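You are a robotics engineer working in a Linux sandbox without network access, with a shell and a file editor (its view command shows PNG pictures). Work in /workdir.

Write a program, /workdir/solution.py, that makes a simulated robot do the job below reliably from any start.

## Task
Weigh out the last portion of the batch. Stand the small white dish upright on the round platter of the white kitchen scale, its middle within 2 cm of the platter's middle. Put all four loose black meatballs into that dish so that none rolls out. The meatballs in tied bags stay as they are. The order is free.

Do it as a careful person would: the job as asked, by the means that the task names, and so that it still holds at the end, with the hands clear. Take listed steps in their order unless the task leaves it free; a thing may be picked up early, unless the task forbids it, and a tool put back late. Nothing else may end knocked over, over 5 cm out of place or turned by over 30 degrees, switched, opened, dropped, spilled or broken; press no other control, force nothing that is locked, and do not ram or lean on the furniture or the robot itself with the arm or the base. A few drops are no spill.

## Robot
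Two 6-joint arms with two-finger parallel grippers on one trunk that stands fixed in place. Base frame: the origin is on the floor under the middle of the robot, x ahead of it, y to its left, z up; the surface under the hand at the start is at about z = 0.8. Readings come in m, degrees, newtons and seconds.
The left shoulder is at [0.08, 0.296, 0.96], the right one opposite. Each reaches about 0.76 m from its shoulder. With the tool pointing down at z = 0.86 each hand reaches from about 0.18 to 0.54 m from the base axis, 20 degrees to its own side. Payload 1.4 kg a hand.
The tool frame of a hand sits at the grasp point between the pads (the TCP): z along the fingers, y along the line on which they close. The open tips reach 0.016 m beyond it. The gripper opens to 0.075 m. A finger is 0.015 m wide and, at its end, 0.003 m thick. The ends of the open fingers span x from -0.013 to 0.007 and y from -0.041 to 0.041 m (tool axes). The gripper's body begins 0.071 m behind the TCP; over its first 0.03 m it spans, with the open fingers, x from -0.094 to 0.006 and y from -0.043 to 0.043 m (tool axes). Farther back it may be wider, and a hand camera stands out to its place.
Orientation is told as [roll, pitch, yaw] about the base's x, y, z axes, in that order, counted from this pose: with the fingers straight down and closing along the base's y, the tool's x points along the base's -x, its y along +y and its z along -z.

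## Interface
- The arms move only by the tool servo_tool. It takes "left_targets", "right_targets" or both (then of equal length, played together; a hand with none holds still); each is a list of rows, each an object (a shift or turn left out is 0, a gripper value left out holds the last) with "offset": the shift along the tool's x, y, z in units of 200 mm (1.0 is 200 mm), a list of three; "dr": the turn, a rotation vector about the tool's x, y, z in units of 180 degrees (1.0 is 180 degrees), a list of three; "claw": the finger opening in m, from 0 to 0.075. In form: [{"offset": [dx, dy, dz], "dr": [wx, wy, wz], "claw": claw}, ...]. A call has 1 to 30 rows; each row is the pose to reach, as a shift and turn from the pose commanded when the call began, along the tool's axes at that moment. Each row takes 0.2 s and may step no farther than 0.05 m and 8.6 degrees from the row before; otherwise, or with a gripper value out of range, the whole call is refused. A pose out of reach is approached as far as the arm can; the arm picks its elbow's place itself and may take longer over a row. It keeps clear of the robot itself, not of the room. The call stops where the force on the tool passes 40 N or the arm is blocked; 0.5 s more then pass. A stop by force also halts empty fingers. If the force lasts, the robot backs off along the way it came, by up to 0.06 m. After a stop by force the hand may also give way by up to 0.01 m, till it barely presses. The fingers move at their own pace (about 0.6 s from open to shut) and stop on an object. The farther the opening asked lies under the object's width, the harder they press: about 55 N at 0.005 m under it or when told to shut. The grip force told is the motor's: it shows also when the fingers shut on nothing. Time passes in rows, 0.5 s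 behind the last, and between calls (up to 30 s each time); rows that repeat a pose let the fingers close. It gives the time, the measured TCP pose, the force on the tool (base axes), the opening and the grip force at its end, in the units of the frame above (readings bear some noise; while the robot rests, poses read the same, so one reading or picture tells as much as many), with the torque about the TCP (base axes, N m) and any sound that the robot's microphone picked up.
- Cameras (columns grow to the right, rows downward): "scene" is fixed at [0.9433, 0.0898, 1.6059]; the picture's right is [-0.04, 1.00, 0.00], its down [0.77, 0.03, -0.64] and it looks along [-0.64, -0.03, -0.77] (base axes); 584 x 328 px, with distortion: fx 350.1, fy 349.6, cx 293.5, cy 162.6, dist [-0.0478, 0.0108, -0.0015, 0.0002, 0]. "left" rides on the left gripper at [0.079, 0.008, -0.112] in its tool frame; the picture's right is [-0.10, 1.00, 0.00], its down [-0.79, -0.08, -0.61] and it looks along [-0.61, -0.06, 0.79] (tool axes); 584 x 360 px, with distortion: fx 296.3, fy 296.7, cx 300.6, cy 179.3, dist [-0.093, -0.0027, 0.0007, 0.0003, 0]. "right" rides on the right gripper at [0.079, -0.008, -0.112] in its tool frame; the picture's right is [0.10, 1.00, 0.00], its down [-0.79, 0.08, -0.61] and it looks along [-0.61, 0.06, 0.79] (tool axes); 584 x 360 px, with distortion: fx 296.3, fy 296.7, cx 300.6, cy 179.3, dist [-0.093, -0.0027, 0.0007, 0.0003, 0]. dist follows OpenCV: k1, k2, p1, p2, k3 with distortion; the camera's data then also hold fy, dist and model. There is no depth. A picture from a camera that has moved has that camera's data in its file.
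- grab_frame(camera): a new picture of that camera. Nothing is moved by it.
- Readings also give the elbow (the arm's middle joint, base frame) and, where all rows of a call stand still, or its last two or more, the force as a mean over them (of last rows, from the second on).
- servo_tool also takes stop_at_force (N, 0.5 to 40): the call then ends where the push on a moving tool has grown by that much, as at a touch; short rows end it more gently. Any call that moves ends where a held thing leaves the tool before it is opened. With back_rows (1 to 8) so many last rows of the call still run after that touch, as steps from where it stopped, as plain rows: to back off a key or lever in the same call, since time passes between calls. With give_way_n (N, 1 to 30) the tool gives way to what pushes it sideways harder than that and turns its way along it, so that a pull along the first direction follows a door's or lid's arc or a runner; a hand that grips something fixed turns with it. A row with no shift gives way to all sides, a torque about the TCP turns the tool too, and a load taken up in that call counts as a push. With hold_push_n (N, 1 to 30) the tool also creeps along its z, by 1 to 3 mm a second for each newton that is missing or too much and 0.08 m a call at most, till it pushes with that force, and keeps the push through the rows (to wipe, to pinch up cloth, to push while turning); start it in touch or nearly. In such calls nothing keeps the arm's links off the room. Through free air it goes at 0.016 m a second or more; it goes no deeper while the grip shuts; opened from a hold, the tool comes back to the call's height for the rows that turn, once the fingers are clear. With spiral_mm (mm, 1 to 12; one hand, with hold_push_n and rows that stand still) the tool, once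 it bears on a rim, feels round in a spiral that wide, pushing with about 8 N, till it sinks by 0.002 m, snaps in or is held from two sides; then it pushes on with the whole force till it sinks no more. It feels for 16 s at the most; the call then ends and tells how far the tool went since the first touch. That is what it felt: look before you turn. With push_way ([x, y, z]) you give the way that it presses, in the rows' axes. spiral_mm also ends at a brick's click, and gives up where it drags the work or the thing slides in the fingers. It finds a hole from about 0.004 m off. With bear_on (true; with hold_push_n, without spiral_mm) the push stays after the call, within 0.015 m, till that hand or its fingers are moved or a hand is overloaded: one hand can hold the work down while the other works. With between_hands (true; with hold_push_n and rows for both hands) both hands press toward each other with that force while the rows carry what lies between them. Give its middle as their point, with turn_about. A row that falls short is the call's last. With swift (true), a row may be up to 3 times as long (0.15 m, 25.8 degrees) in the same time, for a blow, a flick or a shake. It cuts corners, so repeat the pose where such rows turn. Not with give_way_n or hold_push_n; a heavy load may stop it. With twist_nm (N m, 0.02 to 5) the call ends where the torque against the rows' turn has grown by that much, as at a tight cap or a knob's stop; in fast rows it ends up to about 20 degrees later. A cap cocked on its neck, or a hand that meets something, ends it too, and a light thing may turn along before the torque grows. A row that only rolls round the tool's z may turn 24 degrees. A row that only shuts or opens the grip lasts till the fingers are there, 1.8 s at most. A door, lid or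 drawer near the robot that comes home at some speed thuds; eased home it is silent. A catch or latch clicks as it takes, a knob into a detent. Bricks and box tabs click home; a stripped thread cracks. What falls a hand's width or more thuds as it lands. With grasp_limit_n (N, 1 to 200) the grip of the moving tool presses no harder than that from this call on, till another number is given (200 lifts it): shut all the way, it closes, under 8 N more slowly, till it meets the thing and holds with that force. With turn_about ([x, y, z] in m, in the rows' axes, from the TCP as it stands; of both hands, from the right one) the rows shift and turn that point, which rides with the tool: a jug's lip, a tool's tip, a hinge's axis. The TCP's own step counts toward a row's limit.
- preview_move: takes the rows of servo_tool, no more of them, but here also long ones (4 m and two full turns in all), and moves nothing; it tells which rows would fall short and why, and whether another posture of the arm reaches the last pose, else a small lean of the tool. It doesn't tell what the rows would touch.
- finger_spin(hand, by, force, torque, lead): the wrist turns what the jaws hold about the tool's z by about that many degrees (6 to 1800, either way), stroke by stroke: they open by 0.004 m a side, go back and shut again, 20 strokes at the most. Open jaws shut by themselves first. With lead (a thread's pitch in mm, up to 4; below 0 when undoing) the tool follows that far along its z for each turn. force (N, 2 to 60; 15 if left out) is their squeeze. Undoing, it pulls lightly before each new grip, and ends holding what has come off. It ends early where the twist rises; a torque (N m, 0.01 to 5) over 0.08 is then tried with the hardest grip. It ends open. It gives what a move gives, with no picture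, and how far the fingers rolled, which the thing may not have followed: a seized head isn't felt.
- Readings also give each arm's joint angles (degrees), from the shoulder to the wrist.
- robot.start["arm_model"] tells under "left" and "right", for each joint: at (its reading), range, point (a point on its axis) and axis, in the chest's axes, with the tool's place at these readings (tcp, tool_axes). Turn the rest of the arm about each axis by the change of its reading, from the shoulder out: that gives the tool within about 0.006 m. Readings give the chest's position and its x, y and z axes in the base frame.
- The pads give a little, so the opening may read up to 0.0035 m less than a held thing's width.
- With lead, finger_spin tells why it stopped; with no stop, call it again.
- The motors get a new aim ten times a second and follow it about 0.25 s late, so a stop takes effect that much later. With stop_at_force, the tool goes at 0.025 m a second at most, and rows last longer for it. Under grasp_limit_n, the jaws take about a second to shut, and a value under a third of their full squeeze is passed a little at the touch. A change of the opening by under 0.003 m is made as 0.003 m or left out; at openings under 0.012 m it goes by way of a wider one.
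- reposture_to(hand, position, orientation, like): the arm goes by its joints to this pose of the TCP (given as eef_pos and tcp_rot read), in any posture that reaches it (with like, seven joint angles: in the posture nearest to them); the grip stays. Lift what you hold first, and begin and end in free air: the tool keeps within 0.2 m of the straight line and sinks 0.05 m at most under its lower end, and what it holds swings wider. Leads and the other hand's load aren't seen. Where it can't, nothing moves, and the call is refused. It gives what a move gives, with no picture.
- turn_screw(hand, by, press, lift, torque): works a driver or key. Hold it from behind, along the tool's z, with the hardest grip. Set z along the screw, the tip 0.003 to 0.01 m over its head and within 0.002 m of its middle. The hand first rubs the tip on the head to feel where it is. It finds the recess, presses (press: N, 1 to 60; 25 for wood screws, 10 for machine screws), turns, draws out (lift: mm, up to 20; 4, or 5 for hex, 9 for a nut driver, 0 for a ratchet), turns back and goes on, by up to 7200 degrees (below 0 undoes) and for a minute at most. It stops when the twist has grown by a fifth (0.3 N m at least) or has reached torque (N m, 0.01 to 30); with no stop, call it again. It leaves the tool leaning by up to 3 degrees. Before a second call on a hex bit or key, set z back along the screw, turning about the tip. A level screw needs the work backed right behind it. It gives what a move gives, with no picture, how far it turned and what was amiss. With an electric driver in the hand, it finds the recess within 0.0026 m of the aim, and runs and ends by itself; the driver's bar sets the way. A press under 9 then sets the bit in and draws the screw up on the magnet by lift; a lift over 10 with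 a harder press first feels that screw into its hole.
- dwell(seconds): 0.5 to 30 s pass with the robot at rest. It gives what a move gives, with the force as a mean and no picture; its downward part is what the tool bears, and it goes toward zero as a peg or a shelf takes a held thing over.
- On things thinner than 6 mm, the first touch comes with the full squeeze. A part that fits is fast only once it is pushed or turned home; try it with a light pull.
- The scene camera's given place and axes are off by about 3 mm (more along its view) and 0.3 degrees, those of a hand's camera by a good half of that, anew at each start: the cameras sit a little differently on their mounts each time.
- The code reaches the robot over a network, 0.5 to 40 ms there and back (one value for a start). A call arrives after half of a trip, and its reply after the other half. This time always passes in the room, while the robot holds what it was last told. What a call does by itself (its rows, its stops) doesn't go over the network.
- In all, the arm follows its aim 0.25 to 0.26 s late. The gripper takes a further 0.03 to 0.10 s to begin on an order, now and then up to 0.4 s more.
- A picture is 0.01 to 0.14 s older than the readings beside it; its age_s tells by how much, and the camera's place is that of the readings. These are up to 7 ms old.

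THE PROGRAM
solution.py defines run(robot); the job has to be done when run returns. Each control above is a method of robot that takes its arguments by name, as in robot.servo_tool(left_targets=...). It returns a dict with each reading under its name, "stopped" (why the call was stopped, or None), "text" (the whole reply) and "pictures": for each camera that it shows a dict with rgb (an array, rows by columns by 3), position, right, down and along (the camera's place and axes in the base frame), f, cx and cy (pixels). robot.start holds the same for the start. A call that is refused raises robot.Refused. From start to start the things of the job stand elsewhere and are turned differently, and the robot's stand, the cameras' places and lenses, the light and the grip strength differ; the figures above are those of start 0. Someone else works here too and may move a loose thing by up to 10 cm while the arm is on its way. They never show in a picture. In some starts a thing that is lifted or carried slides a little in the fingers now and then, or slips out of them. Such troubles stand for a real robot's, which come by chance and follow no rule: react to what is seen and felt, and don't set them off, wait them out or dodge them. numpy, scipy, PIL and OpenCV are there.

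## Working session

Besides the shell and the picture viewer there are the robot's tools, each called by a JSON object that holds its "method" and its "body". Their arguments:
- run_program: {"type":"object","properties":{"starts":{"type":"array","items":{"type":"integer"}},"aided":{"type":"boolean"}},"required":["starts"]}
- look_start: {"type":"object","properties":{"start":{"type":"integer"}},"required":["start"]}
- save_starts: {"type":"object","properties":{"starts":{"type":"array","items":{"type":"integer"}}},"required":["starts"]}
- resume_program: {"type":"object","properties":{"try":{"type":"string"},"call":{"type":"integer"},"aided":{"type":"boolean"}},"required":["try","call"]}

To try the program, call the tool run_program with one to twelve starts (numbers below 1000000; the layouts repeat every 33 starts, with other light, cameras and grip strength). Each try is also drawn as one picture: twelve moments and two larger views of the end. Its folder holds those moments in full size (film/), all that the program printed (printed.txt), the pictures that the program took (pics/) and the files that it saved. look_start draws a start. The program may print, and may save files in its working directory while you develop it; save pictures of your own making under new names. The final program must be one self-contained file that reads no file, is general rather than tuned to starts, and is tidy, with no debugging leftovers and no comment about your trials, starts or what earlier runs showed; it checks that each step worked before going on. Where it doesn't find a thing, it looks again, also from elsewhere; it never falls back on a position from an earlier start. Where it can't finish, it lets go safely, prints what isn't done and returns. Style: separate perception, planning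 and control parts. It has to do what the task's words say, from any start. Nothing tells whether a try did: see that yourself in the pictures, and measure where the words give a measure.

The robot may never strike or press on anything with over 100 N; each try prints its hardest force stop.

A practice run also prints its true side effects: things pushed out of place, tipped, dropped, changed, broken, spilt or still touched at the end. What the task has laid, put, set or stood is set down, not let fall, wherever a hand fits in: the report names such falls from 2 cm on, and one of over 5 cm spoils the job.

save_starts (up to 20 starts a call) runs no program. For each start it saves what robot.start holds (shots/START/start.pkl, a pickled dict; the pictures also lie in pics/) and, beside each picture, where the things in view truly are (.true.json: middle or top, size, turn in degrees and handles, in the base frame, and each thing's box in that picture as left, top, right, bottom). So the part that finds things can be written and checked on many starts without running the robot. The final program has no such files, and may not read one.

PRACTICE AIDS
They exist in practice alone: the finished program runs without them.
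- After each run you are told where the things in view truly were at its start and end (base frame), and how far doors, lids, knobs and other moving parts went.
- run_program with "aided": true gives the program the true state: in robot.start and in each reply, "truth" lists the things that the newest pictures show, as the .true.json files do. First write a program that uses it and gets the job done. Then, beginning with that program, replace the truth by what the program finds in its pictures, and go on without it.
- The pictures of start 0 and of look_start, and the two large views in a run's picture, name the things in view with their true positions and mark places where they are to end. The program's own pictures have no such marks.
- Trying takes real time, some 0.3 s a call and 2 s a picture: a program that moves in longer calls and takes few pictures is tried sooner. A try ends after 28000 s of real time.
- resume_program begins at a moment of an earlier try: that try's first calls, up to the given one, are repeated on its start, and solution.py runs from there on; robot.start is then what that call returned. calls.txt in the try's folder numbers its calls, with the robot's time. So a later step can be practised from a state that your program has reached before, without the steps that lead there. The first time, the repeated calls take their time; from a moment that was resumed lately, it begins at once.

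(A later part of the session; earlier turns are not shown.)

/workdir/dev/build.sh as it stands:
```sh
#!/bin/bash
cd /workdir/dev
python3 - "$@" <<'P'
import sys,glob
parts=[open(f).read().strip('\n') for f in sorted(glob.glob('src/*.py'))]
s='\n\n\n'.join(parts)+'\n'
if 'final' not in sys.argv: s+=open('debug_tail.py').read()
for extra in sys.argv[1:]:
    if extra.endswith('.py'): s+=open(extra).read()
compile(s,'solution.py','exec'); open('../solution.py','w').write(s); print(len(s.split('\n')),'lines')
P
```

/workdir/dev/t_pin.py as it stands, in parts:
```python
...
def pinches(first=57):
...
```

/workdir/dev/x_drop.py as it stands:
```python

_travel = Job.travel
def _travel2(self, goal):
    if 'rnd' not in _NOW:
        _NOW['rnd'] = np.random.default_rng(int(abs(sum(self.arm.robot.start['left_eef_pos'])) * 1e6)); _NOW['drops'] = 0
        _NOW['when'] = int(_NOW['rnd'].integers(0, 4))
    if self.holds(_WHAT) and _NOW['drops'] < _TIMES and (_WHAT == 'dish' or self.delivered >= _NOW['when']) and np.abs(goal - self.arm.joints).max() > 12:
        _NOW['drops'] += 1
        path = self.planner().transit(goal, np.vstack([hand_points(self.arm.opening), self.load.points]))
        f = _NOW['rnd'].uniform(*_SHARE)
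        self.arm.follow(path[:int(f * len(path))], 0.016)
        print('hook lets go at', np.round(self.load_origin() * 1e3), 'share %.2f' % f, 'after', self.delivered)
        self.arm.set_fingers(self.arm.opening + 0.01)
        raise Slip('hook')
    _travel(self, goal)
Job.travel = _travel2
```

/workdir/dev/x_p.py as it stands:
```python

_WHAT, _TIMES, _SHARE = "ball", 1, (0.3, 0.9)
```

```bash
cd /workdir/dev; python3 t_pin.py | grep ^102; for s in 23 17; do echo == $s; grep -n -B32 -A12 "SETBACK" ../runs/102_start$s/dbg.txt | cut -c1-200 | head -110; done
```

```text
102  3 28.0/0.1>25.1/0.10 | 27.0/0.0>24.2/0.70 | 26.2/0.1>23.4/1.80 
== 23
4-   4.7 LOOK #0 scene arm [0. 0. 0.] 0.0deg d[336.7, 161.0, 800.0] d0.88 s0.79 t0.75 
5-   4.7 LOOK #1 left arm [-1.  -3.3  1.6] 3.7deg d[-1.1, -0.4, 0.1] f0.80 / d0.92 s0.88 t0.90 
6-   4.7   balls tray [[590, 227, 814], [548, 170, 814], [577, 116, 815], [541, 229, 814]]
7-   4.7   balls tray [[590, 227, 814], [543, 230, 814], [576, 115, 814]]
8-   4.7   in dish []
9-   4.7 == take_dish call 4
10-   4.7   plan take_dish at [335.7 160.6 800.1] off [ 5.3 41.5 35.9] tilt 10 lean -10 open 28 room 19.4 q [ 14.  24. 110.  47.  81.   1.]
11-   8.1   claw 0.028 -> 0.0284 grip 0.0
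12-  10.1   move left [342.4 213.3 891.7] miss [-0.1 -1.  -2.2] F [-0.4, 0.0, 1.6] open 0.0284 sq 0.1 sag [-0.1 -0.3 -0.2  0.4  0.1 -0.2]
13-  10.1 LOOK #2 left arm [ 0.3 -1.   0.1] 0.3deg d[-0.9, 1.8, -0.1] d0.99 s0.88 
14-  10.1   plan take_dish at [334.8 162.4 800. ] off [ 5.2 41.5 35.9] tilt 10 lean -10 open 28 room 19.3 q [ 13.  24. 111.  47.  81.   1.]
15-  11.6   move left [341.2 216.9 892.3] miss [ 0.1 -0.3 -1.5] F [2.1, -1.9, -0.5] open 0.0284 sq 0.1 sag [-0.2 -0.4 -0.1  0.4 -0.1 -0.2]
16-  13.5   move left [341.1 213.  860.7] miss [1.2 1.7 1.2] F [-0.4, 0.8, 2.0] open 0.0284 sq 0.2 sag [ 0.2 -0.3  0.1  0.1 -0.1 -0.1]
17-  13.5 LOOK #3 left arm [ 0.   0.2 -0.8] 0.2deg d[-0.1, -0.3, 0.0] d0.92 s0.87 
18-  15.1   move left [339.8 209.1 844.4] miss [0.4 1.  0.1] F [0.0, 0.8, 2.0] open 0.0284 sq 0.1 sag [ 0.3 -0.4  0.1  0.1 -0.1  0.1]
19-  16.2   move left [338.5 207.  835.2] miss [-0.5  0.4 -0.3] F [0.3, 0.5, 1.3] open 0.0284 sq 0.1 sag [ 0.2 -0.4 -0.   0.1 -0.   0.1]
20-  16.2   LANDED [-0.5  0.4 -0.3] ang 0.3 F [0.3, 0.5, 1.3]
21-  18.5   claw 0.000 -> 0.0040 grip 30.7
22-  19.7   settled 0.0040 grip 30.7
23-  21.2   move left [337.2 204.4 860.8] miss [-1.6 -0.5 -0.9] F [0.6, 0.7, -3.0] open 0.0040 sq 29.6 sag [-0.  -0.1 -0.3  0.3  0.2 -0.2]
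24-  21.2 LOOK #4 left arm [ 0.4 -0.8 -0.2] 0.2deg d[-0.6, 2.4, -1.8] d0.99 s0.90 
25-  21.2   in hand [ -0.3 -29.4  44.8] up [  1.9 -19.3 -98.1] tilt [ 0.5 -1.1] foot [332.5 164.1 822.3]
26-  21.2 == stand_dish call 16
27-  21.2   plan set_dish at [466.1 -79.4 838.1] off [-19.8  31.8  38.3] tilt 11 lean -11 open 20 room 20.2 q [36. 59. 41. 72. 86. 66.]
28-  24.2 TEXT stopped in row 9 (left hand): the held thing left the tool; the commanded pose is now the measured one ['stopped in row 9 (left hand): the held thing left the tool; the commanded pose i
29-  25.3   settled 0.0010 grip 0.1
30-  26.3   settled 0.0010 grip 0.0
31-  27.4   settled 0.0010 grip 0.0
32-  28.4   settled 0.0010 grip 0.0
33-  29.4   settled 0.0010 grip 0.1
34-  30.4   settled 0.0010 grip 0.2
35-  31.5   settled 0.0010 grip 0.0
36:  31.5 SETBACK stopped in row 9 (left hand): the held thing left the tool; the commanded pose is now the measured one < move_dish stand_dish hover travel follow move
37-  31.5 == recover call 24
38-  32.4   claw 0.020 -> 0.0200 grip 0.0
39-  33.6   move left [408.5  95.  904.1] miss [-2.   0.9 -1.6] F [-0.5, -0.6, -2.5] open 0.0200 sq 0.1 sag [ 0.  -0.  -0.4 -0.1 -0.   0. ]
40-  33.6 == survey call 26
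41-  35.5   move left [ 347.1  153.5 1023.3] miss [ 0.3 -0.3  2. ] F [3.5, -1.0, 2.3] open 0.0200 sq 0.1 sag [-0.   0.1  0.4 -0.2 -0.  -0.1]
42-  36.7   claw 0.075 -> 0.0746 grip 0.0
43-  36.7 LOOK #5 scene arm [0.1 0.  0.1] 0.0deg d[63.6, -58.0, -22.3] d0.08 s0.79 t0.74 / s0.79 t0.74 / d0.68 s0.79 t0.74 
44-  36.7 LOOK #6 left arm [-0.9 -0.8  1.2] 0.2deg d[-1.8, 2.7, -0.5] f0.30 / d0.88 s0.90 t0.75 
45-  36.7   balls tray [[590, 226, 815], [548, 170, 814], [577, 116, 815], [541, 229, 814]]
46-  36.7   balls tray [[590, 227, 814], [550, 171, 814], [575, 115, 814]]
47-  36.7   in dish []
48-  36.7 == take_dish call 30
== 17
4-   4.7 LOOK #0 scene arm [0. 0. 0.] 0.0deg d[392.0, 253.9, 800.0] d0.92 s0.78 t0.93 
5-   4.7 LOOK #1 left arm [-0.4 -6.2  4. ] 4.4deg d[-1.4, -0.0, -0.2] f0.92 / d0.95 s0.89 t0.90 
6-   4.7   balls tray [[589, 227, 815], [547, 171, 814], [575, 115, 814], [538, 231, 814]]
7-   4.7   balls tray [[589, 226, 814], [575, 115, 814], [549, 171, 814], [543, 229, 815]]
8-   4.7   in dish []
9-   4.7 == take_dish call 4
10-   4.7   plan take_dish at [390.6 253.8 799.8] off [-16.1 -38.6  35.9] tilt 10 lean 10 open 28 room 19.1 q [19. 32. 99. 53. 99. -1.]
11-   8.1   claw 0.028 -> 0.0285 grip 0.0
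12-  10.0   move left [370.6 209.  893.4] miss [-0.1 -1.2 -0.6] F [-0.4, 0.3, 1.5] open 0.0285 sq 0.0 sag [-0.2 -0.3  0.2 -0.  -0.1 -0.2]
13-  10.0 LOOK #2 left arm [ 0.4 -0.6 -0.3] 0.5deg d[-0.8, 0.0, 0.1] d0.93 s0.92 
14-  10.0   plan take_dish at [389.8 253.9 799.9] off [-16.2 -38.7  35.8] tilt 10 lean 10 open 28 room 19.0 q [ 19.  32.  99.  53. 100.  -1.]
15-  11.4   move left [369.6 210.  892.1] miss [ 0.3 -0.7 -2.1] F [3.5, -2.3, -0.4] open 0.0285 sq 0.1 sag [-0.2 -0.6  0.2  0.2  0.  -0.1]
16-  13.2   move left [369.7 217.1 860.3] miss [-1.3  0.8  0.2] F [-0.4, -0.7, 1.0] open 0.0285 sq 0.0 sag [-0.2 -0.3 -0.1 -0.  -0.1 -0.1]
17-  13.2 LOOK #3 left arm [-0.2  0.  -0.1] 0.1deg d[0.0, 0.5, 0.1] d0.85 
18-  14.6   move left [371.6 220.4 844.7] miss [-0.4  0.9  0.4] F [-2.0, -0.5, 1.8] open 0.0285 sq 0.1 sag [-0.1 -0.2 -0.2  0.  -0.  -0.1]
19-  15.8   move left [373.4 220.5 837. ] miss [ 0.9 -0.4  1.5] F [-0.8, -1.5, 2.2] open 0.0285 sq 0.0 sag [-0.1 -0.1  0.  -0.  -0.  -0.1]
20-  15.8   LANDED [ 0.9 -0.4  1.6] ang 0.1 F [-0.8, -1.5, 2.2]
21-  18.0   claw 0.000 -> 0.0033 grip 32.3
22-  19.2   settled 0.0033 grip 33.4
23-  20.7   move left [372.3 222.2 860.9] miss [-1.1  0.5  0.4] F [2.5, -0.8, -1.8] open 0.0032 sq 31.8 sag [-0.1 -0.1 -0.2 -0.1 -0.2  0. ]
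24-  20.7 LOOK #4 left arm [ 0.1  1.1 -0.2] 0.1deg d[0.2, -2.2, -1.2] d0.91 
25-  20.7   in hand [-3.3 30.6 42.9] up [  5.9  18.8 -98. ] tilt [-1.4 -2.4] foot [388.9 252.6 824.2]
26-  20.7 == stand_dish call 16
27-  20.7   plan set_dish at [465.6 -78.9 838. ] off [-31.7  21.2  36.5] tilt 11 lean 11 open 20 room 18.3 q [ 49.  59.  43.  72.  96. -74.]
28-  23.0 TEXT stopped in row 5 (left hand): the held thing left the tool; the commanded pose is now the measured one ['stopped in row 5 (left hand): the held thing left the tool; the commanded pose i
29-  24.0   settled 0.0009 grip 0.0
30-  25.0   settled 0.0009 grip 0.2
31-  26.0   settled 0.0009 grip 0.1
32-  27.1   settled 0.0009 grip 0.1
33-  28.1   settled 0.0009 grip 0.1
34-  29.1   settled 0.0009 grip 0.1
35-  30.1   settled 0.0009 grip 0.0
36:  30.1 SETBACK stopped in row 5 (left hand): the held thing left the tool; the commanded pose is now the measured one < move_dish stand_dish hover travel follow move
37-  30.1 == recover call 24
38-  31.0   claw 0.020 -> 0.0199 grip 0.0
39-  32.2   move left [405.7 172.4 897.4] miss [-1.4  0.5 -0.6] F [6.6, -2.5, -1.1] open 0.0199 sq 0.1 sag [-0.  -0.1 -0.1 -0.2  0.1  0.1]
40-  32.2 == survey call 26
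41-  34.0   move left [ 348.1  160.6 1020.2] miss [-0.1 -0.4  1.3] F [0.0, -0.8, -0.5] open 0.0199 sq 0.1 sag [-0.  -0.1  0.3 -0.3  0.1 -0.1]
42-  35.1   claw 0.075 -> 0.0750 grip 0.2
43-  35.1 LOOK #5 scene arm [-0.3 -0.5  0.1] 0.0deg d[13.7, -53.1, -24.2] d0.04 s0.78 t0.86 / s0.78 t0.86 / d0.94 s0.78 t0.86 
44-  35.1 LOOK #6 left arm [ 0.4 -0.2  0.6] 0.3deg d[-2.1, 0.8, -0.3] f0.90 / d0.86 s0.86 t0.90 
45-  35.1   balls tray [[588, 228, 814], [546, 172, 814], [575, 115, 814], [538, 231, 814]]
46-  35.1   balls tray [[588, 227, 815], [575, 115, 814], [544, 229, 814]]
47-  35.1   in dish []
48-  35.1 == take_dish call 30
--
132- 115.3   plan serve_ball at [468.  -81.6 838.5] off [10.9 -8.8 34.3] tilt 32 lean 12 open 36 room 4.3 q [ 45.  60.  43.  50. 102.  -3.]
133- 123.5   move left [466.3 -73.4 925.2] miss [-2.  -1.4  2.3] F [1.5, -1.3, 0.0] open 0.0272 sq 1.1 sag [-0.2  0.9 -1.2  0.7  0.1 -0. ]
134- 123.5 LOOK #15 left arm [1.7 1.5 0.6] 1.0deg d[-0.8, -1.0, 0.0] d0.90 
135- 126.1   move left [475.8 -77.5 885.9] miss [-0.8  1.2 -2.2] F [3.7, -5.2, 1.4] open 0.0272 sq 0.4 sag [-0.1  0.4 -0.7  0.1  0.3  0. ]
136- 126.1 LOOK #16 left arm [-1.9 -0.2  1. ] 0.2deg d[0.7, -0.2, 0.1] d0.87 
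137- 127.3   move left [481.7 -79.1 871. ] miss [-1.4  1.3 -3.4] F [-9.9, 9.7, -1.4] open 0.0272 sq 0.5 sag [-0.1  0.3 -1.1  0.2  0.  -0. ]
138- 128.3   move left [484.6 -79.6 864.6] miss [-1.2  1.8 -1.4] F [-2.6, 3.1, -0.6] open 0.0272 sq 1.0 sag [-0.1  0.4 -1.2 -0.1  0.1 -0.1]
139- 128.3   LANDED [-1.1  1.8 -1.6] ang 0.6 F [-2.6, 3.1, -0.6]
140- 129.3   settled 0.0272 grip 0.9
141- 130.2   claw 0.036 -> 0.0362 grip 0.2
142- 132.6   move left [472.9 -78.  908.1] miss [ 0.6 -2.  -0.6] F [0.8, -1.2, -2.2] open 0.0362 sq 0.1 sag [-0.1 -0.  -0.5  0.2  0.5 -0.1]
143- 132.6 == survey call 102
144- 135.5   move left [ 352.5  162.7 1024. ] miss [-0.4  1.   2. ] F [2.4, -1.8, 1.1] open 0.0362 sq 0.0 sag [ 0.1  0.3  0.1 -0.2  0.   0.1]
145- 136.4   claw 0.075 -> 0.0750 grip 0.1
146- 136.4 LOOK #17 scene arm [ 0.   0.4 -0. ] 0.1deg d[0.7, 1.6, -0.0] d0.82 s0.75 t0.90 
147- 136.4 LOOK #18 left arm [3.4 0.2 4.2] 1.1deg d[-0.2, -0.4, 0.1] f0.88 / d0.53 s0.84 t0.90 / d0.59 s0.84 t0.89 
148- 136.4   balls tray [[587, 228, 814], [546, 172, 815], [537, 231, 815]]
149- 136.4   balls tray [[588, 227, 814], [542, 230, 815]]
150- 136.4   in dish [[12, 8]]
151- 136.4 == take_ball call 106
152- 136.4   plan take_ball at [546.2 171.7 814.5] off [-3.5  1.6  8.4] tilt 12 lean 0 open 44 room 7.9 q [ 14.  65.  41.  67.  87. -10.]
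153- 138.3   claw 0.044 -> 0.0440 grip 0.1
154- 140.8   move left [532.1 180.8 884.1] miss [ 1.1 -0.8  3.7] F [2.6, -1.6, 3.0] open 0.0440 sq 0.1 sag [-0.1  1.3 -1.5  1.2 -0.1 -0.1]
155- 140.8 LOOK #19 left arm [-2.5  0.5 -2.8] 0.3deg d[1.0, -0.7, 0.0] b[-1.8, -0.1, -0.0] b0.91 d0.79 t0.71 
156- 140.8   plan take_ball at [544.5 171.6 814.5] off [-3.7  1.   8.4] tilt 12 lean 0 open 44 room 7.9 q [14. 65. 41. 67. 89. -0.]
157- 142.7   move left [527.9 176.8 876.1] miss [-2.8 -1.6 -6.9] F [6.9, -1.4, -0.2] open 0.0440 sq 0.0 sag [-0.3 -0.2 -0.8  0.4  0.1 -0.1]
158- 144.4   move left [539.  176.5 850.6] miss [ 1.  -0.   3.2] F [-1.4, 0.1, 0.9] open 0.0440 sq 0.1 sag [-0.1 -0.3  0.9 -0.6  0.1 -0.1]
159- 144.4 LOOK #20 left arm [-2.9  0.4 -1.8] 0.2deg b[0.1, 0.1, 0.0] b1.00 t0.85 
160- 145.9   move left [545.7 174.8 833.9] miss [ 1.2 -0.5  1.9] F [-2.3, 0.4, 1.2] open 0.0440 sq 0.0 sag [-0.2 -0.3  0.9 -0.5  0.1 -0.1]
161- 147.2   move left [544.6 175.9 817.8] miss [-1.7  1.1 -5.3] F [-12.6, 2.5, -0.3] open 0.0440 sq 0.0 sag [-0.1 -0.6  0.1 -0.1  0.1 -0.1]
162- 148.1   move left [541.4 175.6 818.2] miss [-4.9  0.7 -5. ] F [-0.4, -0.3, 0.5] open 0.0440 sq 0.2 sag [-0.2 -2.   2.1 -2.1  0.2 -0. ]
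163- 148.1   LANDED [-5.   0.7 -5.5] ang 3.1 F [-0.4, -0.3, 0.5]
164: 148.1 SETBACK something is in the way of the fingers at the ball < move_ball take_ball reach_for
165- 148.1 == recover call 115
166- 150.7   move left [539.7 174.5 899.8] miss [-1.9 -1.   0.7] F [5.2, -0.7, 0.7] open 0.0440 sq 0.1 sag [-0.1  0.1 -0.1 -0.3  0.2 -0. ]
167- 150.7 == survey call 116
168- 153.2   move left [ 348.8  163.8 1013. ] miss [-5.6  2.9 -9. ] F [-1.4, 1.4, -4.1] open 0.0440 sq 0.1 sag [ 0.1  0.1 -2.3  0.4  0.1  0. ]
169- 155.0   claw 0.075 -> 0.0750 grip 0.0
170- 155.0 LOOK #21 scene arm [ 0. -0. -0.] 0.0deg d[0.1, 1.3, 0.0] d0.81 s0.75 t0.89 
171- 155.0 LOOK #22 left arm [4.2 0.3 2.5] 0.6deg  f0.76 / s0.84 t0.94 
172- 155.0   balls tray [[587, 228, 814], [546, 172, 814], [537, 231, 814]]
173- 155.0   balls tray [[588, 227, 814], [544, 230, 815]]
174- 155.0   in dish [[12, 8]]
175- 155.0 == take_ball call 120
176- 155.0   plan take_ball at [546.3 171.7 814.5] off [-4.1  1.1  8.2] tilt 15 lean 0 open 44 room 7.5 q [14. 61. 49. 60. 89. -1.]
```

```bash
cd /workdir/runs; grep -l "SETBACK.*left the tool" */dbg.txt | while read f; do echo "$f $(grep "SETBACK.*left the tool" $f | sed 's/stopped in row/row/; s/(left hand).*measured one//' | tr '\n' ';' | cut -c1-150)"; done | tail -30; echo; for s in 23 17; do ls -d *_start$s | tail -8 | tr '\n' ' '; echo; done; ls -d 0[5-9]*_* 1*_* | wc -l; grep -h SETBACK 09[89]*/dbg.txt 10*/dbg.txt | sed 's/^ *[0-9.]* //' | cut -c1-90 | sort | uniq -c
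```

```text
008_start8/dbg.txt   47.6 SETBACK the arm stopped short (row 6 );
010_start25/dbg.txt   19.8 SETBACK row 6 ;
033_start2/dbg.txt   21.6 SETBACK row 5 ;
045_start16/dbg.txt  135.5 SETBACK row 10  < move_ball serve_ball hover travel follow send;
045_start18/dbg.txt  132.8 SETBACK row 1  < move_ball take_ball shut send;
045_start23/dbg.txt  149.0 SETBACK row 16  < move_ball serve_ball hover travel follow send;
045_start24/dbg.txt  140.5 SETBACK row 16  < move_ball serve_ball hover travel follow send;
098_start2/dbg.txt   35.7 SETBACK row 8  < move_dish stand_dish hover travel follow move;
102_start17/dbg.txt   30.1 SETBACK row 5  < move_dish stand_dish hover travel follow move;
102_start23/dbg.txt   31.5 SETBACK row 9  < move_dish stand_dish hover travel follow move;

052_start23 053_start23 054_start23 055_start23 056_start23 057_start23 100_start23 102_start23 
045_start17 046_start17 049_start17 051_start17 053_start17 054_start17 099_start17 102_start17 
124
      6 SETBACK hook < move_ball serve_ball hover _travel2
      6 SETBACK no room or reach to take a meatball < move_ball take_ball reach_for <lambda> take_
      2 SETBACK something is in the way of the fingers at the ball < move_ball take_ball reach_for
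      1 SETBACK stopped in row 5 (left hand): the held thing left the tool; the commanded pose is 
      1 SETBACK stopped in row 8 (left hand): the held thing left the tool; the commanded pose is 
      1 SETBACK stopped in row 9 (left hand): the held thing left the tool; the commanded pose is 
      3 SETBACK the dish is not where it was < move_dish take_dish reach_for confirm
      1 SETBACK the meatball has not come up with the fingers < move_ball take_ball
```

View /workdir/runs/102_start23/film.png

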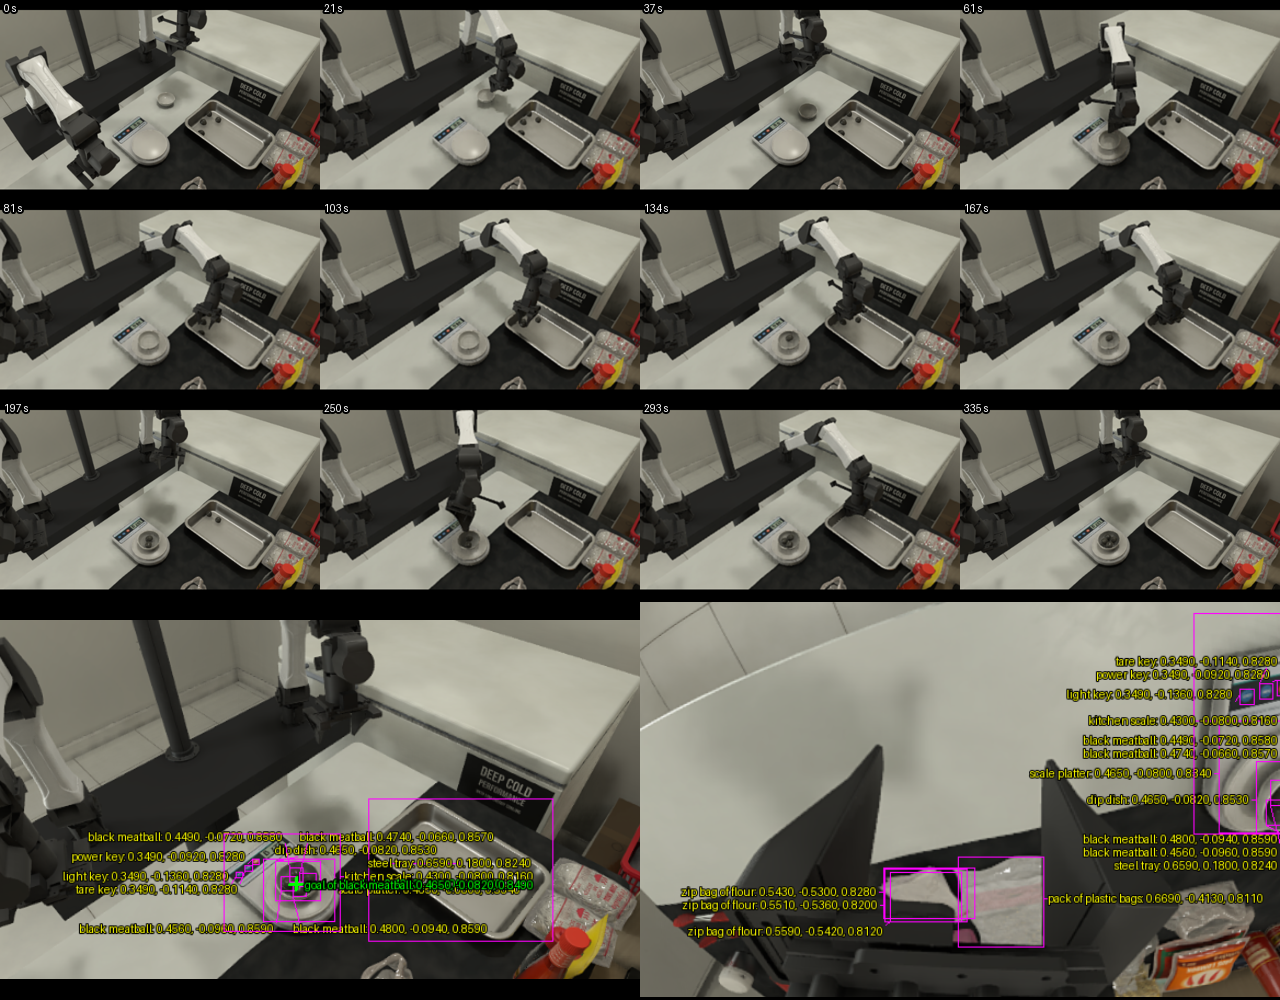

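```bash
cd /workdir/runs; for d in 100_start23 099_start17 098_start2; do echo == $d; sed -n '20,34p' $d/dbg.txt | cut -c1-190; done; cd ../dev; python3 t_pin3.py | tail -12 | head -0; python3 - <<'P'
from t_pin import *
for first in (102,):
    A=list(pinches(first)); print(len(A),'pinches',sum(len(t) for _,t,_ in A),'tries')
    print('final',np.sort([np.mean(t[-1][2][1]) for _,t,_ in A]).round(1))
    st=np.array([x[1][0]-x[2][0] for _,t,_ in A for x in t]); print('steps',np.unique(st.round(1),return_counts=True))
P
```

```text
== 100_start23
  16.9   LANDED [0.5 0.9 0.7] ang 0.4 F [0.8, 0.8, 1.7]
  19.1   claw 0.000 -> 0.0042 grip 31.1
  20.4   settled 0.0042 grip 30.8
  21.9   move left [338.2 205.5 861.3] miss [-0.   0.5  0.6] F [0.2, 0.3, -2.9] open 0.0040 sq 30.3 sag [ 0.  -0.1 -0.2  0.2  0.2 -0.1]
  21.9 LOOK #4 left arm [-0.1 -0.8 -0.6] 0.0deg d[-1.1, 2.8, -2.6] d0.99 s0.88 
  21.9   in hand [ -0.1 -29.1  44.2] up [  1.5 -19.7 -98. ] tilt [ 0.6 -1.3] foot [333.8 165.6 822.9]
  21.9 == stand_dish call 16
  21.9   plan set_dish at [466.3 -79.3 838. ] off [-19.6  31.7  37.6] tilt 11 lean -11 open 20 room 19.4 q [36. 59. 43. 71. 86. 66.]
  26.4   move left [434.5 -32.  891.5] miss [-1.4  3.8 -5.5] F [-3.7, 3.9, -1.6] open 0.0040 sq 29.4 sag [ 0.2 -0.6  0.  -0.7 -0.3  0.3]
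  26.4 LOOK #5 left arm [-2.2  1.4 -2.6] 0.7deg d[-1.1, 1.9, -2.4] d0.94 
  26.4   in hand [ -1.5 -29.8  43.7] up [  5.5 -18.6 -98.1] tilt [ 1.9 -0.8] foot [454.4 -65.  854.1]
  26.4   plan set_dish at [466.6 -79.9 838.1] off [-22.8  29.6  37.4] tilt 11 lean -11 open 20 room 19.2 q [36. 58. 44. 70. 85. 72.]
  27.8   move left [435.  -39.6 895.8] miss [ 0.   0.3 -3.6] F [6.4, -4.1, -1.5] open 0.0040 sq 29.9 sag [ 0.1 -0.4 -0.7  0.2 -0.4 -0. ]
  29.4   move left [439.9 -44.  884. ] miss [-0.4  0.9 -0.4] F [-5.7, 5.4, -1.8] open 0.0040 sq 29.6 sag [ 0.1  0.1 -1.5  0.6 -0.4  0.1]
  30.3   move left [441.2 -44.9 884.3] miss [0.3 0.6 1.8] F [-4.7, 4.0, -1.5] open 0.0040 sq 29.7 sag [ 0.2  0.1 -1.1  0.2 -0.3  0.2]
== 099_start17
  17.3   LANDED [ 0.6 -0.6  0.5] ang 0.3 F [-0.2, -1.2, 0.8]
  19.6   claw 0.000 -> 0.0035 grip 32.4
  20.8   settled 0.0035 grip 33.2
  22.3   move left [371.3 222.7 860.6] miss [-0.5 -0.4  0.3] F [1.1, -0.3, -1.9] open 0.0034 sq 31.5 sag [-0.   0.  -0.4  0.1 -0.1  0. ]
  22.3 LOOK #4 left arm [-0.1  0.9 -0.2] 0.1deg d[-0.0, -1.0, -0.7] d0.95 
  22.3   in hand [-5.  30.5 42.4] up [  7.9  17.7 -98.1] tilt [-1.1 -3.9] foot [389.4 252.6 824.5]
  22.3 == stand_dish call 16
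  22.3   plan set_dish at [465.7 -79.3 838. ] off [-30.7  21.7  36.5] tilt 11 lean 10 open 20 room 18.3 q [ 50.  61.  40.  75.  97. -74.]
  27.3   move left [424.2 -36.4 887.7] miss [-4.4  2.7 -5.4] F [-5.7, 6.6, -1.9] open 0.0034 sq 32.3 sag [-0.1 -0.1 -0.9 -0.3  0.2 -0.2]
  27.3 LOOK #5 left arm [-1.3  0.2 -2.2] 0.5deg d[-1.4, 2.3, -3.2] d0.95 s0.74 
  27.3   in hand [-3.8 29.4 43.2] up [  4.1  20.3 -97.8] tilt [3.8 1.2] foot [450.4 -65.8 853.2]
  27.3   plan set_dish at [466.2 -80.  838.1] off [-30.8  21.6  36.4] tilt 12 lean 12 open 20 room 18.2 q [ 49.  58.  45.  70.  95. -74.]
  28.8   move left [429.  -40.8 891.9] miss [-1.1 -0.6 -2.8] F [4.3, -5.7, -0.6] open 0.0034 sq 31.7 sag [-0.1 -0.3 -0.8  0.   0.4 -0.3]
  30.5   move left [435.7 -46.1 879.2] miss [ 0.4 -1.1 -0.5] F [1.1, -2.1, 0.1] open 0.0034 sq 31.8 sag [-0.2 -0.4 -0.5 -0.   0.3  0.1]
  31.4   move left [435.8 -45.2 877.3] miss [-0.2  0.3 -0.4] F [-8.3, 8.9, -3.3] open 0.0034 sq 31.4 sag [-0.1 -0.5 -0.3 -0.4  0.4 -0. ]
== 098_start2
  16.7   claw 0.075 -> 0.0752 grip 0.1
  16.7 LOOK #4 scene arm [ 0.  -0.6  0. ] 0.0deg d[-73.1, -62.9, 0.2] d0.07 s0.80 t0.83 / s0.80 t0.83 / d0.69 s0.80 t0.83 
  16.7 LOOK #5 left arm [ 0.  -1.   0.9] 0.3deg d[-1.8, -0.4, -0.1] f0.87 / d0.86 s0.88 t0.90 
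  16.7   balls tray [[584, 226, 814], [542, 171, 814], [571, 117, 815], [535, 229, 814]]
  16.7   balls tray [[584, 227, 814], [539, 229, 815], [571, 115, 815]]
  16.7   in dish []
  16.7 == take_dish call 13
  16.7   plan take_dish at [294.3 117.5 799.9] off [12.5 40.  35.8] tilt 10 lean -10 open 28 room 19.1 q [ 23.  22. 114.  45.  80.   1.]
  19.1   claw 0.028 -> 0.0276 grip 0.1
  21.0   move left [316.1 168.5 894.4] miss [ 1.2 -0.7 -0.6] F [-0.3, -1.1, 1.9] open 0.0276 sq 0.2 sag [-0.2 -0.2  0.2  0.2 -0.4 -0.1]
  21.0 LOOK #6 left arm [-0.3 -0.   0.6] 0.1deg d[-0.2, 0.6, 0.1] d0.99 s0.88 
  21.0   plan take_dish at [294.2 118.1 800. ] off [12.4 40.1 35.8] tilt 10 lean -10 open 28 room 19.1 q [ 23.  22. 114.  45.  80.   0.]
  22.6   move left [315.3 170.2 893.6] miss [ 0.4  0.1 -0.7] F [0.5, -0.9, 1.7] open 0.0276 sq 0.0 sag [-0.1 -0.4  0.3  0.  -0.2  0.1]
  24.3   move left [312.4 164.  860.3] miss [-0.3 -0.3  0.2] F [0.4, 0.9, 1.5] open 0.0276 sq 0.1 sag [-0.1 -0.3  0.2  0.1 -0.1 -0.1]
  24.3 LOOK #7 left arm [0.2 1.2 0.1] 0.4deg d[-0.4, -0.1, 0.1] d0.94 s0.91 
30 pinches 122 tries
final [0.8 0.8 0.8 0.8 0.9 0.9 0.9 0.9 0.9 0.9 1.  1.  1.  1.  1.  1.  1.  1.1
 1.1 1.1 1.2 1.2 1.2 1.2 1.4 1.4 1.4 1.6 1.6 1.8]
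steps (array([2.6, 2.7, 2.8, 2.9, 3. , 3.1, 3.2, 3.3, 3.4]), array([ 2,  9, 15, 35, 39, 14,  6,  1,  1]))
```

```bash
cd /workdir/dev; echo '
_WHAT, _TIMES, _SHARE = "dish", 1, (0.45, 0.9)' > x_p.py; ./build.sh x_drop.py x_p.py
```

```text
1549 lines
```

{"method": "run_program", "body": {"starts": [1,4,9,12,20,25], "aided": true}}

```text
start 1: the program ran to its end; ended at 294 s after 226 calls; force stops 0; side effects: none; picture: runs/103_start1/film.png
truly, at the start (base frame, m): dip dish middle [0.342, 0.153, 0.815], turned 156.0 degrees; scale platter middle [0.465, -0.08, 0.834], turned -90.0 degrees; black meatball middle [0.546, 0.17, 0.814], turned -14.0 degrees; black meatball middle [0.575, 0.115, 0.814], turned -173.0 degrees; black meatball middle [0.539, 0.229, 0.814], turned 145.0 degrees; black meatball middle [0.588, 0.226, 0.815], turned -56.0 degrees; power key middle [0.349, -0.092, 0.828], slid to -0.0 (shut 0.0, open 0.001); tare key middle [0.349, -0.114, 0.828], slid to -0.0 (shut 0.0, open 0.001); light key middle [0.349, -0.136, 0.828], slid to -0.0 (shut 0.0, open 0.001); kitchen scale middle [0.43, -0.08, 0.816], turned -90.0 degrees; steel tray middle [0.659, 0.18, 0.825], turned -93.0 degrees
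truly, at the end (base frame, m): dip dish middle [0.467, -0.084, 0.853], turned -122.0 degrees; scale platter middle [0.465, -0.08, 0.834], turned -90.0 degrees; black meatball middle [0.454, -0.099, 0.86], turned 25.0 degrees; black meatball middle [0.48, -0.093, 0.859], turned -149.0 degrees; black meatball middle [0.482, -0.068, 0.859], turned 170.0 degrees; black meatball middle [0.456, -0.069, 0.859], turned -66.0 degrees; power key middle [0.349, -0.092, 0.828], slid to -0.0 (shut 0.0, open 0.001); kitchen scale middle [0.43, -0.08, 0.816], turned -90.0 degrees; light key middle [0.349, -0.136, 0.828], slid to -0.0 (shut 0.0, open 0.001); tare key middle [0.349, -0.114, 0.828], slid to -0.0 (shut 0.0, open 0.001); zip bag of flour middle [0.543, -0.53, 0.828], turned -76.0 degrees; zip bag of flour middle [0.551, -0.536, 0.82], turned -83.0 degrees; steel tray middle [0.659, 0.18, 0.824], turned -93.0 degrees; zip bag of flour middle [0.559, -0.542, 0.812], turned -93.0 degrees; zip bag of flour middle [0.567, -0.546, 0.804], turned -86.0 degrees; pack of plastic bags middle [0.669, -0.413, 0.811], turned -92.0 degrees
truly, parts that move: power key slides from 0 (shut) to 1 (open) mm: -0 at the start, -0 to -0 on the way, -0 at the end; tare key slides from 0 (shut) to 1 (open) mm: -0 at the start, -0 to -0 on the way, -0 at the end; light key slides from 0 (shut) to 1 (open) mm: -0 at the start, -0 to -0 on the way, -0 at the end
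hook lets go at [418.  45. 859.] share 0.54 after 0
Setback: hook.
Done: the dish stands on the platter with all the meatballs.

start 4: the program ran to its end; ended at 404 s after 322 calls; force stops 0; side effects: none; picture: runs/103_start4/film.png
truly, at the start (base frame, m): dip dish middle [0.37, 0.173, 0.815], turned -16.0 degrees; scale platter middle [0.465, -0.08, 0.834], turned -90.0 degrees; black meatball middle [0.546, 0.17, 0.814], turned -14.0 degrees; black meatball middle [0.575, 0.115, 0.814], turned -173.0 degrees; black meatball middle [0.539, 0.229, 0.814], turned 145.0 degrees; black meatball middle [0.588, 0.226, 0.815], turned -56.0 degrees; light key middle [0.349, -0.136, 0.828], slid to -0.0 (shut 0.0, open 0.001); tare key middle [0.349, -0.114, 0.828], slid to -0.0 (shut 0.0, open 0.001); power key middle [0.349, -0.092, 0.828], slid to -0.0 (shut 0.0, open 0.001); kitchen scale middle [0.43, -0.08, 0.816], turned -90.0 degrees; zip bag of flour middle [0.543, -0.53, 0.828], turned -76.0 degrees; tied meatball bag middle [0.662, -0.267, 0.839], turned -90.0 degrees; zip bag of flour middle [0.551, -0.536, 0.82], turned -83.0 degrees; zip bag of flour middle [0.559, -0.542, 0.812], turned -93.0 degrees; pack of plastic bags middle [0.669, -0.413, 0.811], turned -92.0 degrees; zip bag of flour middle [0.567, -0.546, 0.804], turned -86.0 degrees
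truly, at the end (base frame, m): dip dish middle [0.467, -0.084, 0.853], turned -16.0 degrees; scale platter middle [0.466, -0.085, 0.834], turned -92.0 degrees; black meatball middle [0.459, -0.101, 0.859], turned -108.0 degrees; black meatball middle [0.487, -0.091, 0.859], turned -117.0 degrees; black meatball middle [0.48, -0.066, 0.859], turned 177.0 degrees; black meatball middle [0.448, -0.076, 0.859], turned -66.0 degrees; power key middle [0.349, -0.094, 0.828], slid to -0.0 (shut 0.0, open 0.001); kitchen scale middle [0.43, -0.084, 0.816], turned -91.0 degrees; light key middle [0.349, -0.138, 0.828], slid to -0.0 (shut 0.0, open 0.001); tare key middle [0.349, -0.116, 0.828], slid to -0.0 (shut 0.0, open 0.001); zip bag of flour middle [0.543, -0.53, 0.828], turned -76.0 degrees; zip bag of flour middle [0.551, -0.536, 0.82], turned -83.0 degrees; steel tray middle [0.659, 0.18, 0.824], turned -93.0 degrees; zip bag of flour middle [0.559, -0.542, 0.812], turned -93.0 degrees; zip bag of flour middle [0.567, -0.546, 0.804], turned -86.0 degrees; pack of plastic bags middle [0.669, -0.413, 0.811], turned -92.0 degrees
truly, parts that move: light key slides from 0 (shut) to 1 (open) mm: -0 at the start, -0 to -0 on the way, -0 at the end; tare key slides from 0 (shut) to 1 (open) mm: -0 at the start, -0 to -0 on the way, -0 at the end; power key slides from 0 (shut) to 1 (open) mm: -0 at the start, -0 to -0 on the way, -0 at the end
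hook lets go at [448.   9. 861.] share 0.73 after 0
Setback: hook.
Setback: the dish is not seen in the fingers.
Done: the dish stands on the platter with all the meatballs.

start 9: the program ran to its end; ended at 314 s after 248 calls; force stops 0; side effects: none; picture: runs/103_start9/film.png
truly, at the start (base frame, m): dip dish middle [0.307, 0.186, 0.815], turned 84.0 degrees; scale platter middle [0.465, -0.08, 0.834], turned -90.0 degrees; black meatball middle [0.546, 0.17, 0.814], turned -14.0 degrees; black meatball middle [0.575, 0.115, 0.814], turned -173.0 degrees; black meatball middle [0.539, 0.229, 0.814], turned 145.0 degrees; black meatball middle [0.588, 0.226, 0.815], turned -56.0 degrees; light key middle [0.349, -0.136, 0.828], slid to -0.0 (shut 0.0, open 0.001); tare key middle [0.349, -0.114, 0.828], slid to -0.0 (shut 0.0, open 0.001); power key middle [0.349, -0.092, 0.828], slid to -0.0 (shut 0.0, open 0.001); kitchen scale middle [0.43, -0.08, 0.816], turned -90.0 degrees; tied meatball bag middle [0.662, -0.267, 0.839], turned -90.0 degrees; zip bag of flour middle [0.543, -0.53, 0.828], turned -76.0 degrees; zip bag of flour middle [0.551, -0.536, 0.82], turned -83.0 degrees; zip bag of flour middle [0.559, -0.542, 0.812], turned -93.0 degrees; pack of plastic bags middle [0.669, -0.413, 0.811], turned -92.0 degrees; zip bag of flour middle [0.567, -0.546, 0.804], turned -86.0 degrees
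truly, at the end (base frame, m): dip dish middle [0.469, -0.084, 0.853], turned 86.0 degrees; scale platter middle [0.465, -0.08, 0.834], turned -90.0 degrees; black meatball middle [0.462, -0.101, 0.859], turned -108.0 degrees; black meatball middle [0.487, -0.095, 0.859], turned -115.0 degrees; black meatball middle [0.482, -0.066, 0.859], turned -161.0 degrees; black meatball middle [0.453, -0.077, 0.86], turned -34.0 degrees; power key middle [0.349, -0.092, 0.828], slid to -0.0 (shut 0.0, open 0.001); kitchen scale middle [0.43, -0.08, 0.816], turned -90.0 degrees; light key middle [0.349, -0.136, 0.828], slid to -0.0 (shut 0.0, open 0.001); tare key middle [0.349, -0.114, 0.828], slid to -0.0 (shut 0.0, open 0.001); zip bag of flour middle [0.543, -0.53, 0.828], turned -76.0 degrees; steel tray middle [0.659, 0.18, 0.824], turned -93.0 degrees; zip bag of flour middle [0.551, -0.536, 0.82], turned -83.0 degrees; zip bag of flour middle [0.559, -0.542, 0.812], turned -93.0 degrees; zip bag of flour middle [0.567, -0.546, 0.804], turned -86.0 degrees; pack of plastic bags middle [0.669, -0.413, 0.811], turned -92.0 degrees
truly, parts that move: light key slides from 0 (shut) to 1 (open) mm: -0 at the start, -0 to -0 on the way, -0 at the end; tare key slides from 0 (shut) to 1 (open) mm: -0 at the start, -0 to -0 on the way, -0 at the end; power key slides from 0 (shut) to 1 (open) mm: -0 at the start, -0 to -0 on the way, -0 at the end
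hook lets go at [440. -21. 859.] share 0.80 after 0
Setback: hook.
Done: the dish stands on the platter with all the meatballs.

start 12: the program ran to its end; ended at 326 s after 258 calls; force stops 0; side effects: none; picture: runs/103_start12/film.png
truly, at the start (base frame, m): dip dish middle [0.48, 0.196, 0.815], turned 2.0 degrees; scale platter middle [0.515, -0.08, 0.834], turned -90.0 degrees; black meatball middle [0.596, 0.17, 0.814], turned -14.0 degrees; black meatball middle [0.625, 0.115, 0.814], turned -173.0 degrees; black meatball middle [0.589, 0.229, 0.814], turned 145.0 degrees; black meatball middle [0.638, 0.226, 0.815], turned -56.0 degrees; power key middle [0.399, -0.092, 0.828], slid to -0.0 (shut 0.0, open 0.001); tare key middle [0.399, -0.114, 0.828], slid to -0.0 (shut 0.0, open 0.001); light key middle [0.399, -0.136, 0.828], slid to -0.0 (shut 0.0, open 0.001); kitchen scale middle [0.48, -0.08, 0.816], turned -90.0 degrees; freezer lid middle [0.318, 0.79, 0.908], turned to -0.0 degrees (shut 0.0, open 85.0)
truly, at the end (base frame, m): dip dish middle [0.516, -0.083, 0.853], turned -155.0 degrees; scale platter middle [0.515, -0.082, 0.834], turned -89.0 degrees; black meatball middle [0.501, -0.096, 0.86], turned 21.0 degrees; black meatball middle [0.528, -0.097, 0.859], turned -129.0 degrees; black meatball middle [0.531, -0.072, 0.859], turned 173.0 degrees; black meatball middle [0.503, -0.068, 0.859], turned -80.0 degrees; power key middle [0.399, -0.092, 0.828], slid to -0.0 (shut 0.0, open 0.001); kitchen scale middle [0.48, -0.081, 0.816], turned -90.0 degrees; tare key middle [0.399, -0.114, 0.828], slid to -0.0 (shut 0.0, open 0.001); light key middle [0.399, -0.136, 0.828], slid to -0.0 (shut 0.0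, open 0.001); zip bag of flour middle [0.593, -0.53, 0.828], turned -76.0 degrees; steel tray middle [0.709, 0.18, 0.824], turned -93.0 degrees; zip bag of flour middle [0.601, -0.536, 0.82], turned -83.0 degrees; zip bag of flour middle [0.609, -0.542, 0.812], turned -93.0 degrees; zip bag of flour middle [0.617, -0.546, 0.804], turned -86.0 degrees
truly, parts that move: power key slides from 0 (shut) to 1 (open) mm: -0 at the start, -0 to -0 on the way, -0 at the end; tare key slides from 0 (shut) to 1 (open) mm: -0 at the start, -0 to -0 on the way, -0 at the end; light key slides from 0 (shut) to 1 (open) mm: -0 at the start, -0 to -0 on the way, -0 at the end; freezer lid turns from 0 (shut) to 85 (open) degrees: -0 at the start, -0 to -0 on the way, -0 at the end
hook lets go at [525.  12. 889.] share 0.71 after 0
Setback: hook.
Done: the dish stands on the platter with all the meatballs.

start 20: the program ran to its end; ended at 320 s after 242 calls; force stops 0; side effects: none; picture: runs/103_start20/film.png
truly, at the start (base frame, m): dip dish middle [0.432, 0.148, 0.815], turned 145.0 degrees; scale platter middle [0.515, -0.08, 0.834], turned -90.0 degrees; black meatball middle [0.596, 0.17, 0.814], turned -14.0 degrees; black meatball middle [0.625, 0.115, 0.814], turned -173.0 degrees; black meatball middle [0.589, 0.229, 0.814], turned 145.0 degrees; black meatball middle [0.638, 0.226, 0.815], turned -56.0 degrees; light key middle [0.399, -0.136, 0.828], slid to -0.0 (shut 0.0, open 0.001); tare key middle [0.399, -0.114, 0.828], slid to -0.0 (shut 0.0, open 0.001); power key middle [0.399, -0.092, 0.828], slid to -0.0 (shut 0.0, open 0.001); kitchen scale middle [0.48, -0.08, 0.816], turned -90.0 degrees; zip bag of flour middle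 [0.593, -0.53, 0.828], turned -76.0 degrees; zip bag of flour middle [0.601, -0.536, 0.82], turned -83.0 degrees; tied meatball bag middle [0.712, -0.267, 0.839], turned -90.0 degrees; zip bag of flour middle [0.609, -0.542, 0.812], turned -93.0 degrees; zip bag of flour middle [0.617, -0.546, 0.804], turned -86.0 degrees; pack of plastic bags middle [0.719, -0.413, 0.811], turned -92.0 degrees
truly, at the end (base frame, m): dip dish middle [0.516, -0.087, 0.853], turned -6.0 degrees; scale platter middle [0.515, -0.081, 0.834], turned -90.0 degrees; black meatball middle [0.515, -0.108, 0.859], turned -93.0 degrees; black meatball middle [0.534, -0.088, 0.857], turned -89.0 degrees; black meatball middle [0.513, -0.07, 0.858], turned 75.0 degrees; black meatball middle [0.496, -0.09, 0.859], turned -53.0 degrees; power key middle [0.399, -0.092, 0.828], slid to -0.0 (shut 0.0, open 0.001); tare key middle [0.399, -0.114, 0.828], slid to -0.0 (shut 0.0, open 0.001); kitchen scale middle [0.48, -0.08, 0.816], turned -90.0 degrees; light key middle [0.399, -0.136, 0.828], slid to -0.0 (shut 0.0, open 0.001); zip bag of flour middle [0.593, -0.53, 0.828], turned -76.0 degrees; zip bag of flour middle [0.601, -0.536, 0.82], turned -83.0 degrees; steel tray middle [0.709, 0.18, 0.824], turned -93.0 degrees; zip bag of flour middle [0.609, -0.542, 0.812], turned -93.0 degrees
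truly, parts that move: light key slides from 0 (shut) to 1 (open) mm: -0 at the start, -0 to -0 on the way, -0 at the end; tare key slides from 0 (shut) to 1 (open) mm: -0 at the start, -0 to -0 on the way, -0 at the end; power key slides from 0 (shut) to 1 (open) mm: -0 at the start, -0 to -0 on the way, -0 at the end
hook lets go at [496.   7. 856.] share 0.71 after 0
Setback: hook.
Done: the dish stands on the platter with all the meatballs.

start 25: the program ran to its end; ended at 328 s after 250 calls; force stops 0; side effects: none; picture: runs/103_start25/film.png
truly, at the start (base frame, m): dip dish middle [0.471, 0.198, 0.815], turned -85.0 degrees; scale platter middle [0.565, -0.08, 0.834], turned -90.0 degrees; black meatball middle [0.646, 0.17, 0.814], turned -14.0 degrees; black meatball middle [0.675, 0.115, 0.814], turned -173.0 degrees; black meatball middle [0.639, 0.229, 0.814], turned 145.0 degrees; black meatball middle [0.688, 0.226, 0.815], turned -56.0 degrees; light key middle [0.449, -0.136, 0.828], slid to -0.0 (shut 0.0, open 0.001); tare key middle [0.449, -0.114, 0.828], slid to -0.0 (shut 0.0, open 0.001); power key middle [0.449, -0.092, 0.828], slid to -0.0 (shut 0.0, open 0.001); kitchen scale middle [0.53, -0.08, 0.816], turned -90.0 degrees; zip bag of flour middle [0.643, -0.53, 0.828], turned -76.0 degrees; zip bag of flour middle [0.651, -0.536, 0.82], turned -83.0 degrees; zip bag of flour middle [0.659, -0.542, 0.812], turned -93.0 degrees; zip bag of flour middle [0.667, -0.546, 0.804], turned -86.0 degrees; tied meatball bag middle [0.762, -0.267, 0.839], turned -90.0 degrees; pack of plastic bags middle [0.769, -0.413, 0.811], turned -92.0 degrees
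truly, at the end (base frame, m): dip dish middle [0.565, -0.085, 0.853], turned 147.0 degrees; scale platter middle [0.565, -0.08, 0.834], turned -90.0 degrees; black meatball middle [0.552, -0.101, 0.86], turned 5.0 degrees; black meatball middle [0.582, -0.097, 0.86], turned -150.0 degrees; black meatball middle [0.575, -0.075, 0.858], turned 172.0 degrees; black meatball middle [0.55, -0.072, 0.86], turned -87.0 degrees; power key middle [0.449, -0.092, 0.828], slid to -0.0 (shut 0.0, open 0.001); tare key middle [0.449, -0.114, 0.828], slid to -0.0 (shut 0.0, open 0.001); kitchen scale middle [0.53, -0.08, 0.816], turned -90.0 degrees; light key middle [0.449, -0.136, 0.828], slid to -0.0 (shut 0.0, open 0.001); zip bag of flour middle [0.643, -0.53, 0.828], turned -76.0 degrees; zip bag of flour middle [0.651, -0.536, 0.82], turned -83.0 degrees; steel tray middle [0.759, 0.18, 0.824], turned -93.0 degrees
truly, parts that move: light key slides from 0 (shut) to 1 (open) mm: -0 at the start, -0 to -0 on the way, -0 at the end; tare key slides from 0 (shut) to 1 (open) mm: -0 at the start, -0 to -0 on the way, -0 at the end; power key slides from 0 (shut) to 1 (open) mm: -0 at the start, -0 to -0 on the way, -0 at the end
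hook lets go at [538.  81. 847.] share 0.51 after 0
Setback: hook.
Done: the dish stands on the platter with all the meatballs.
```

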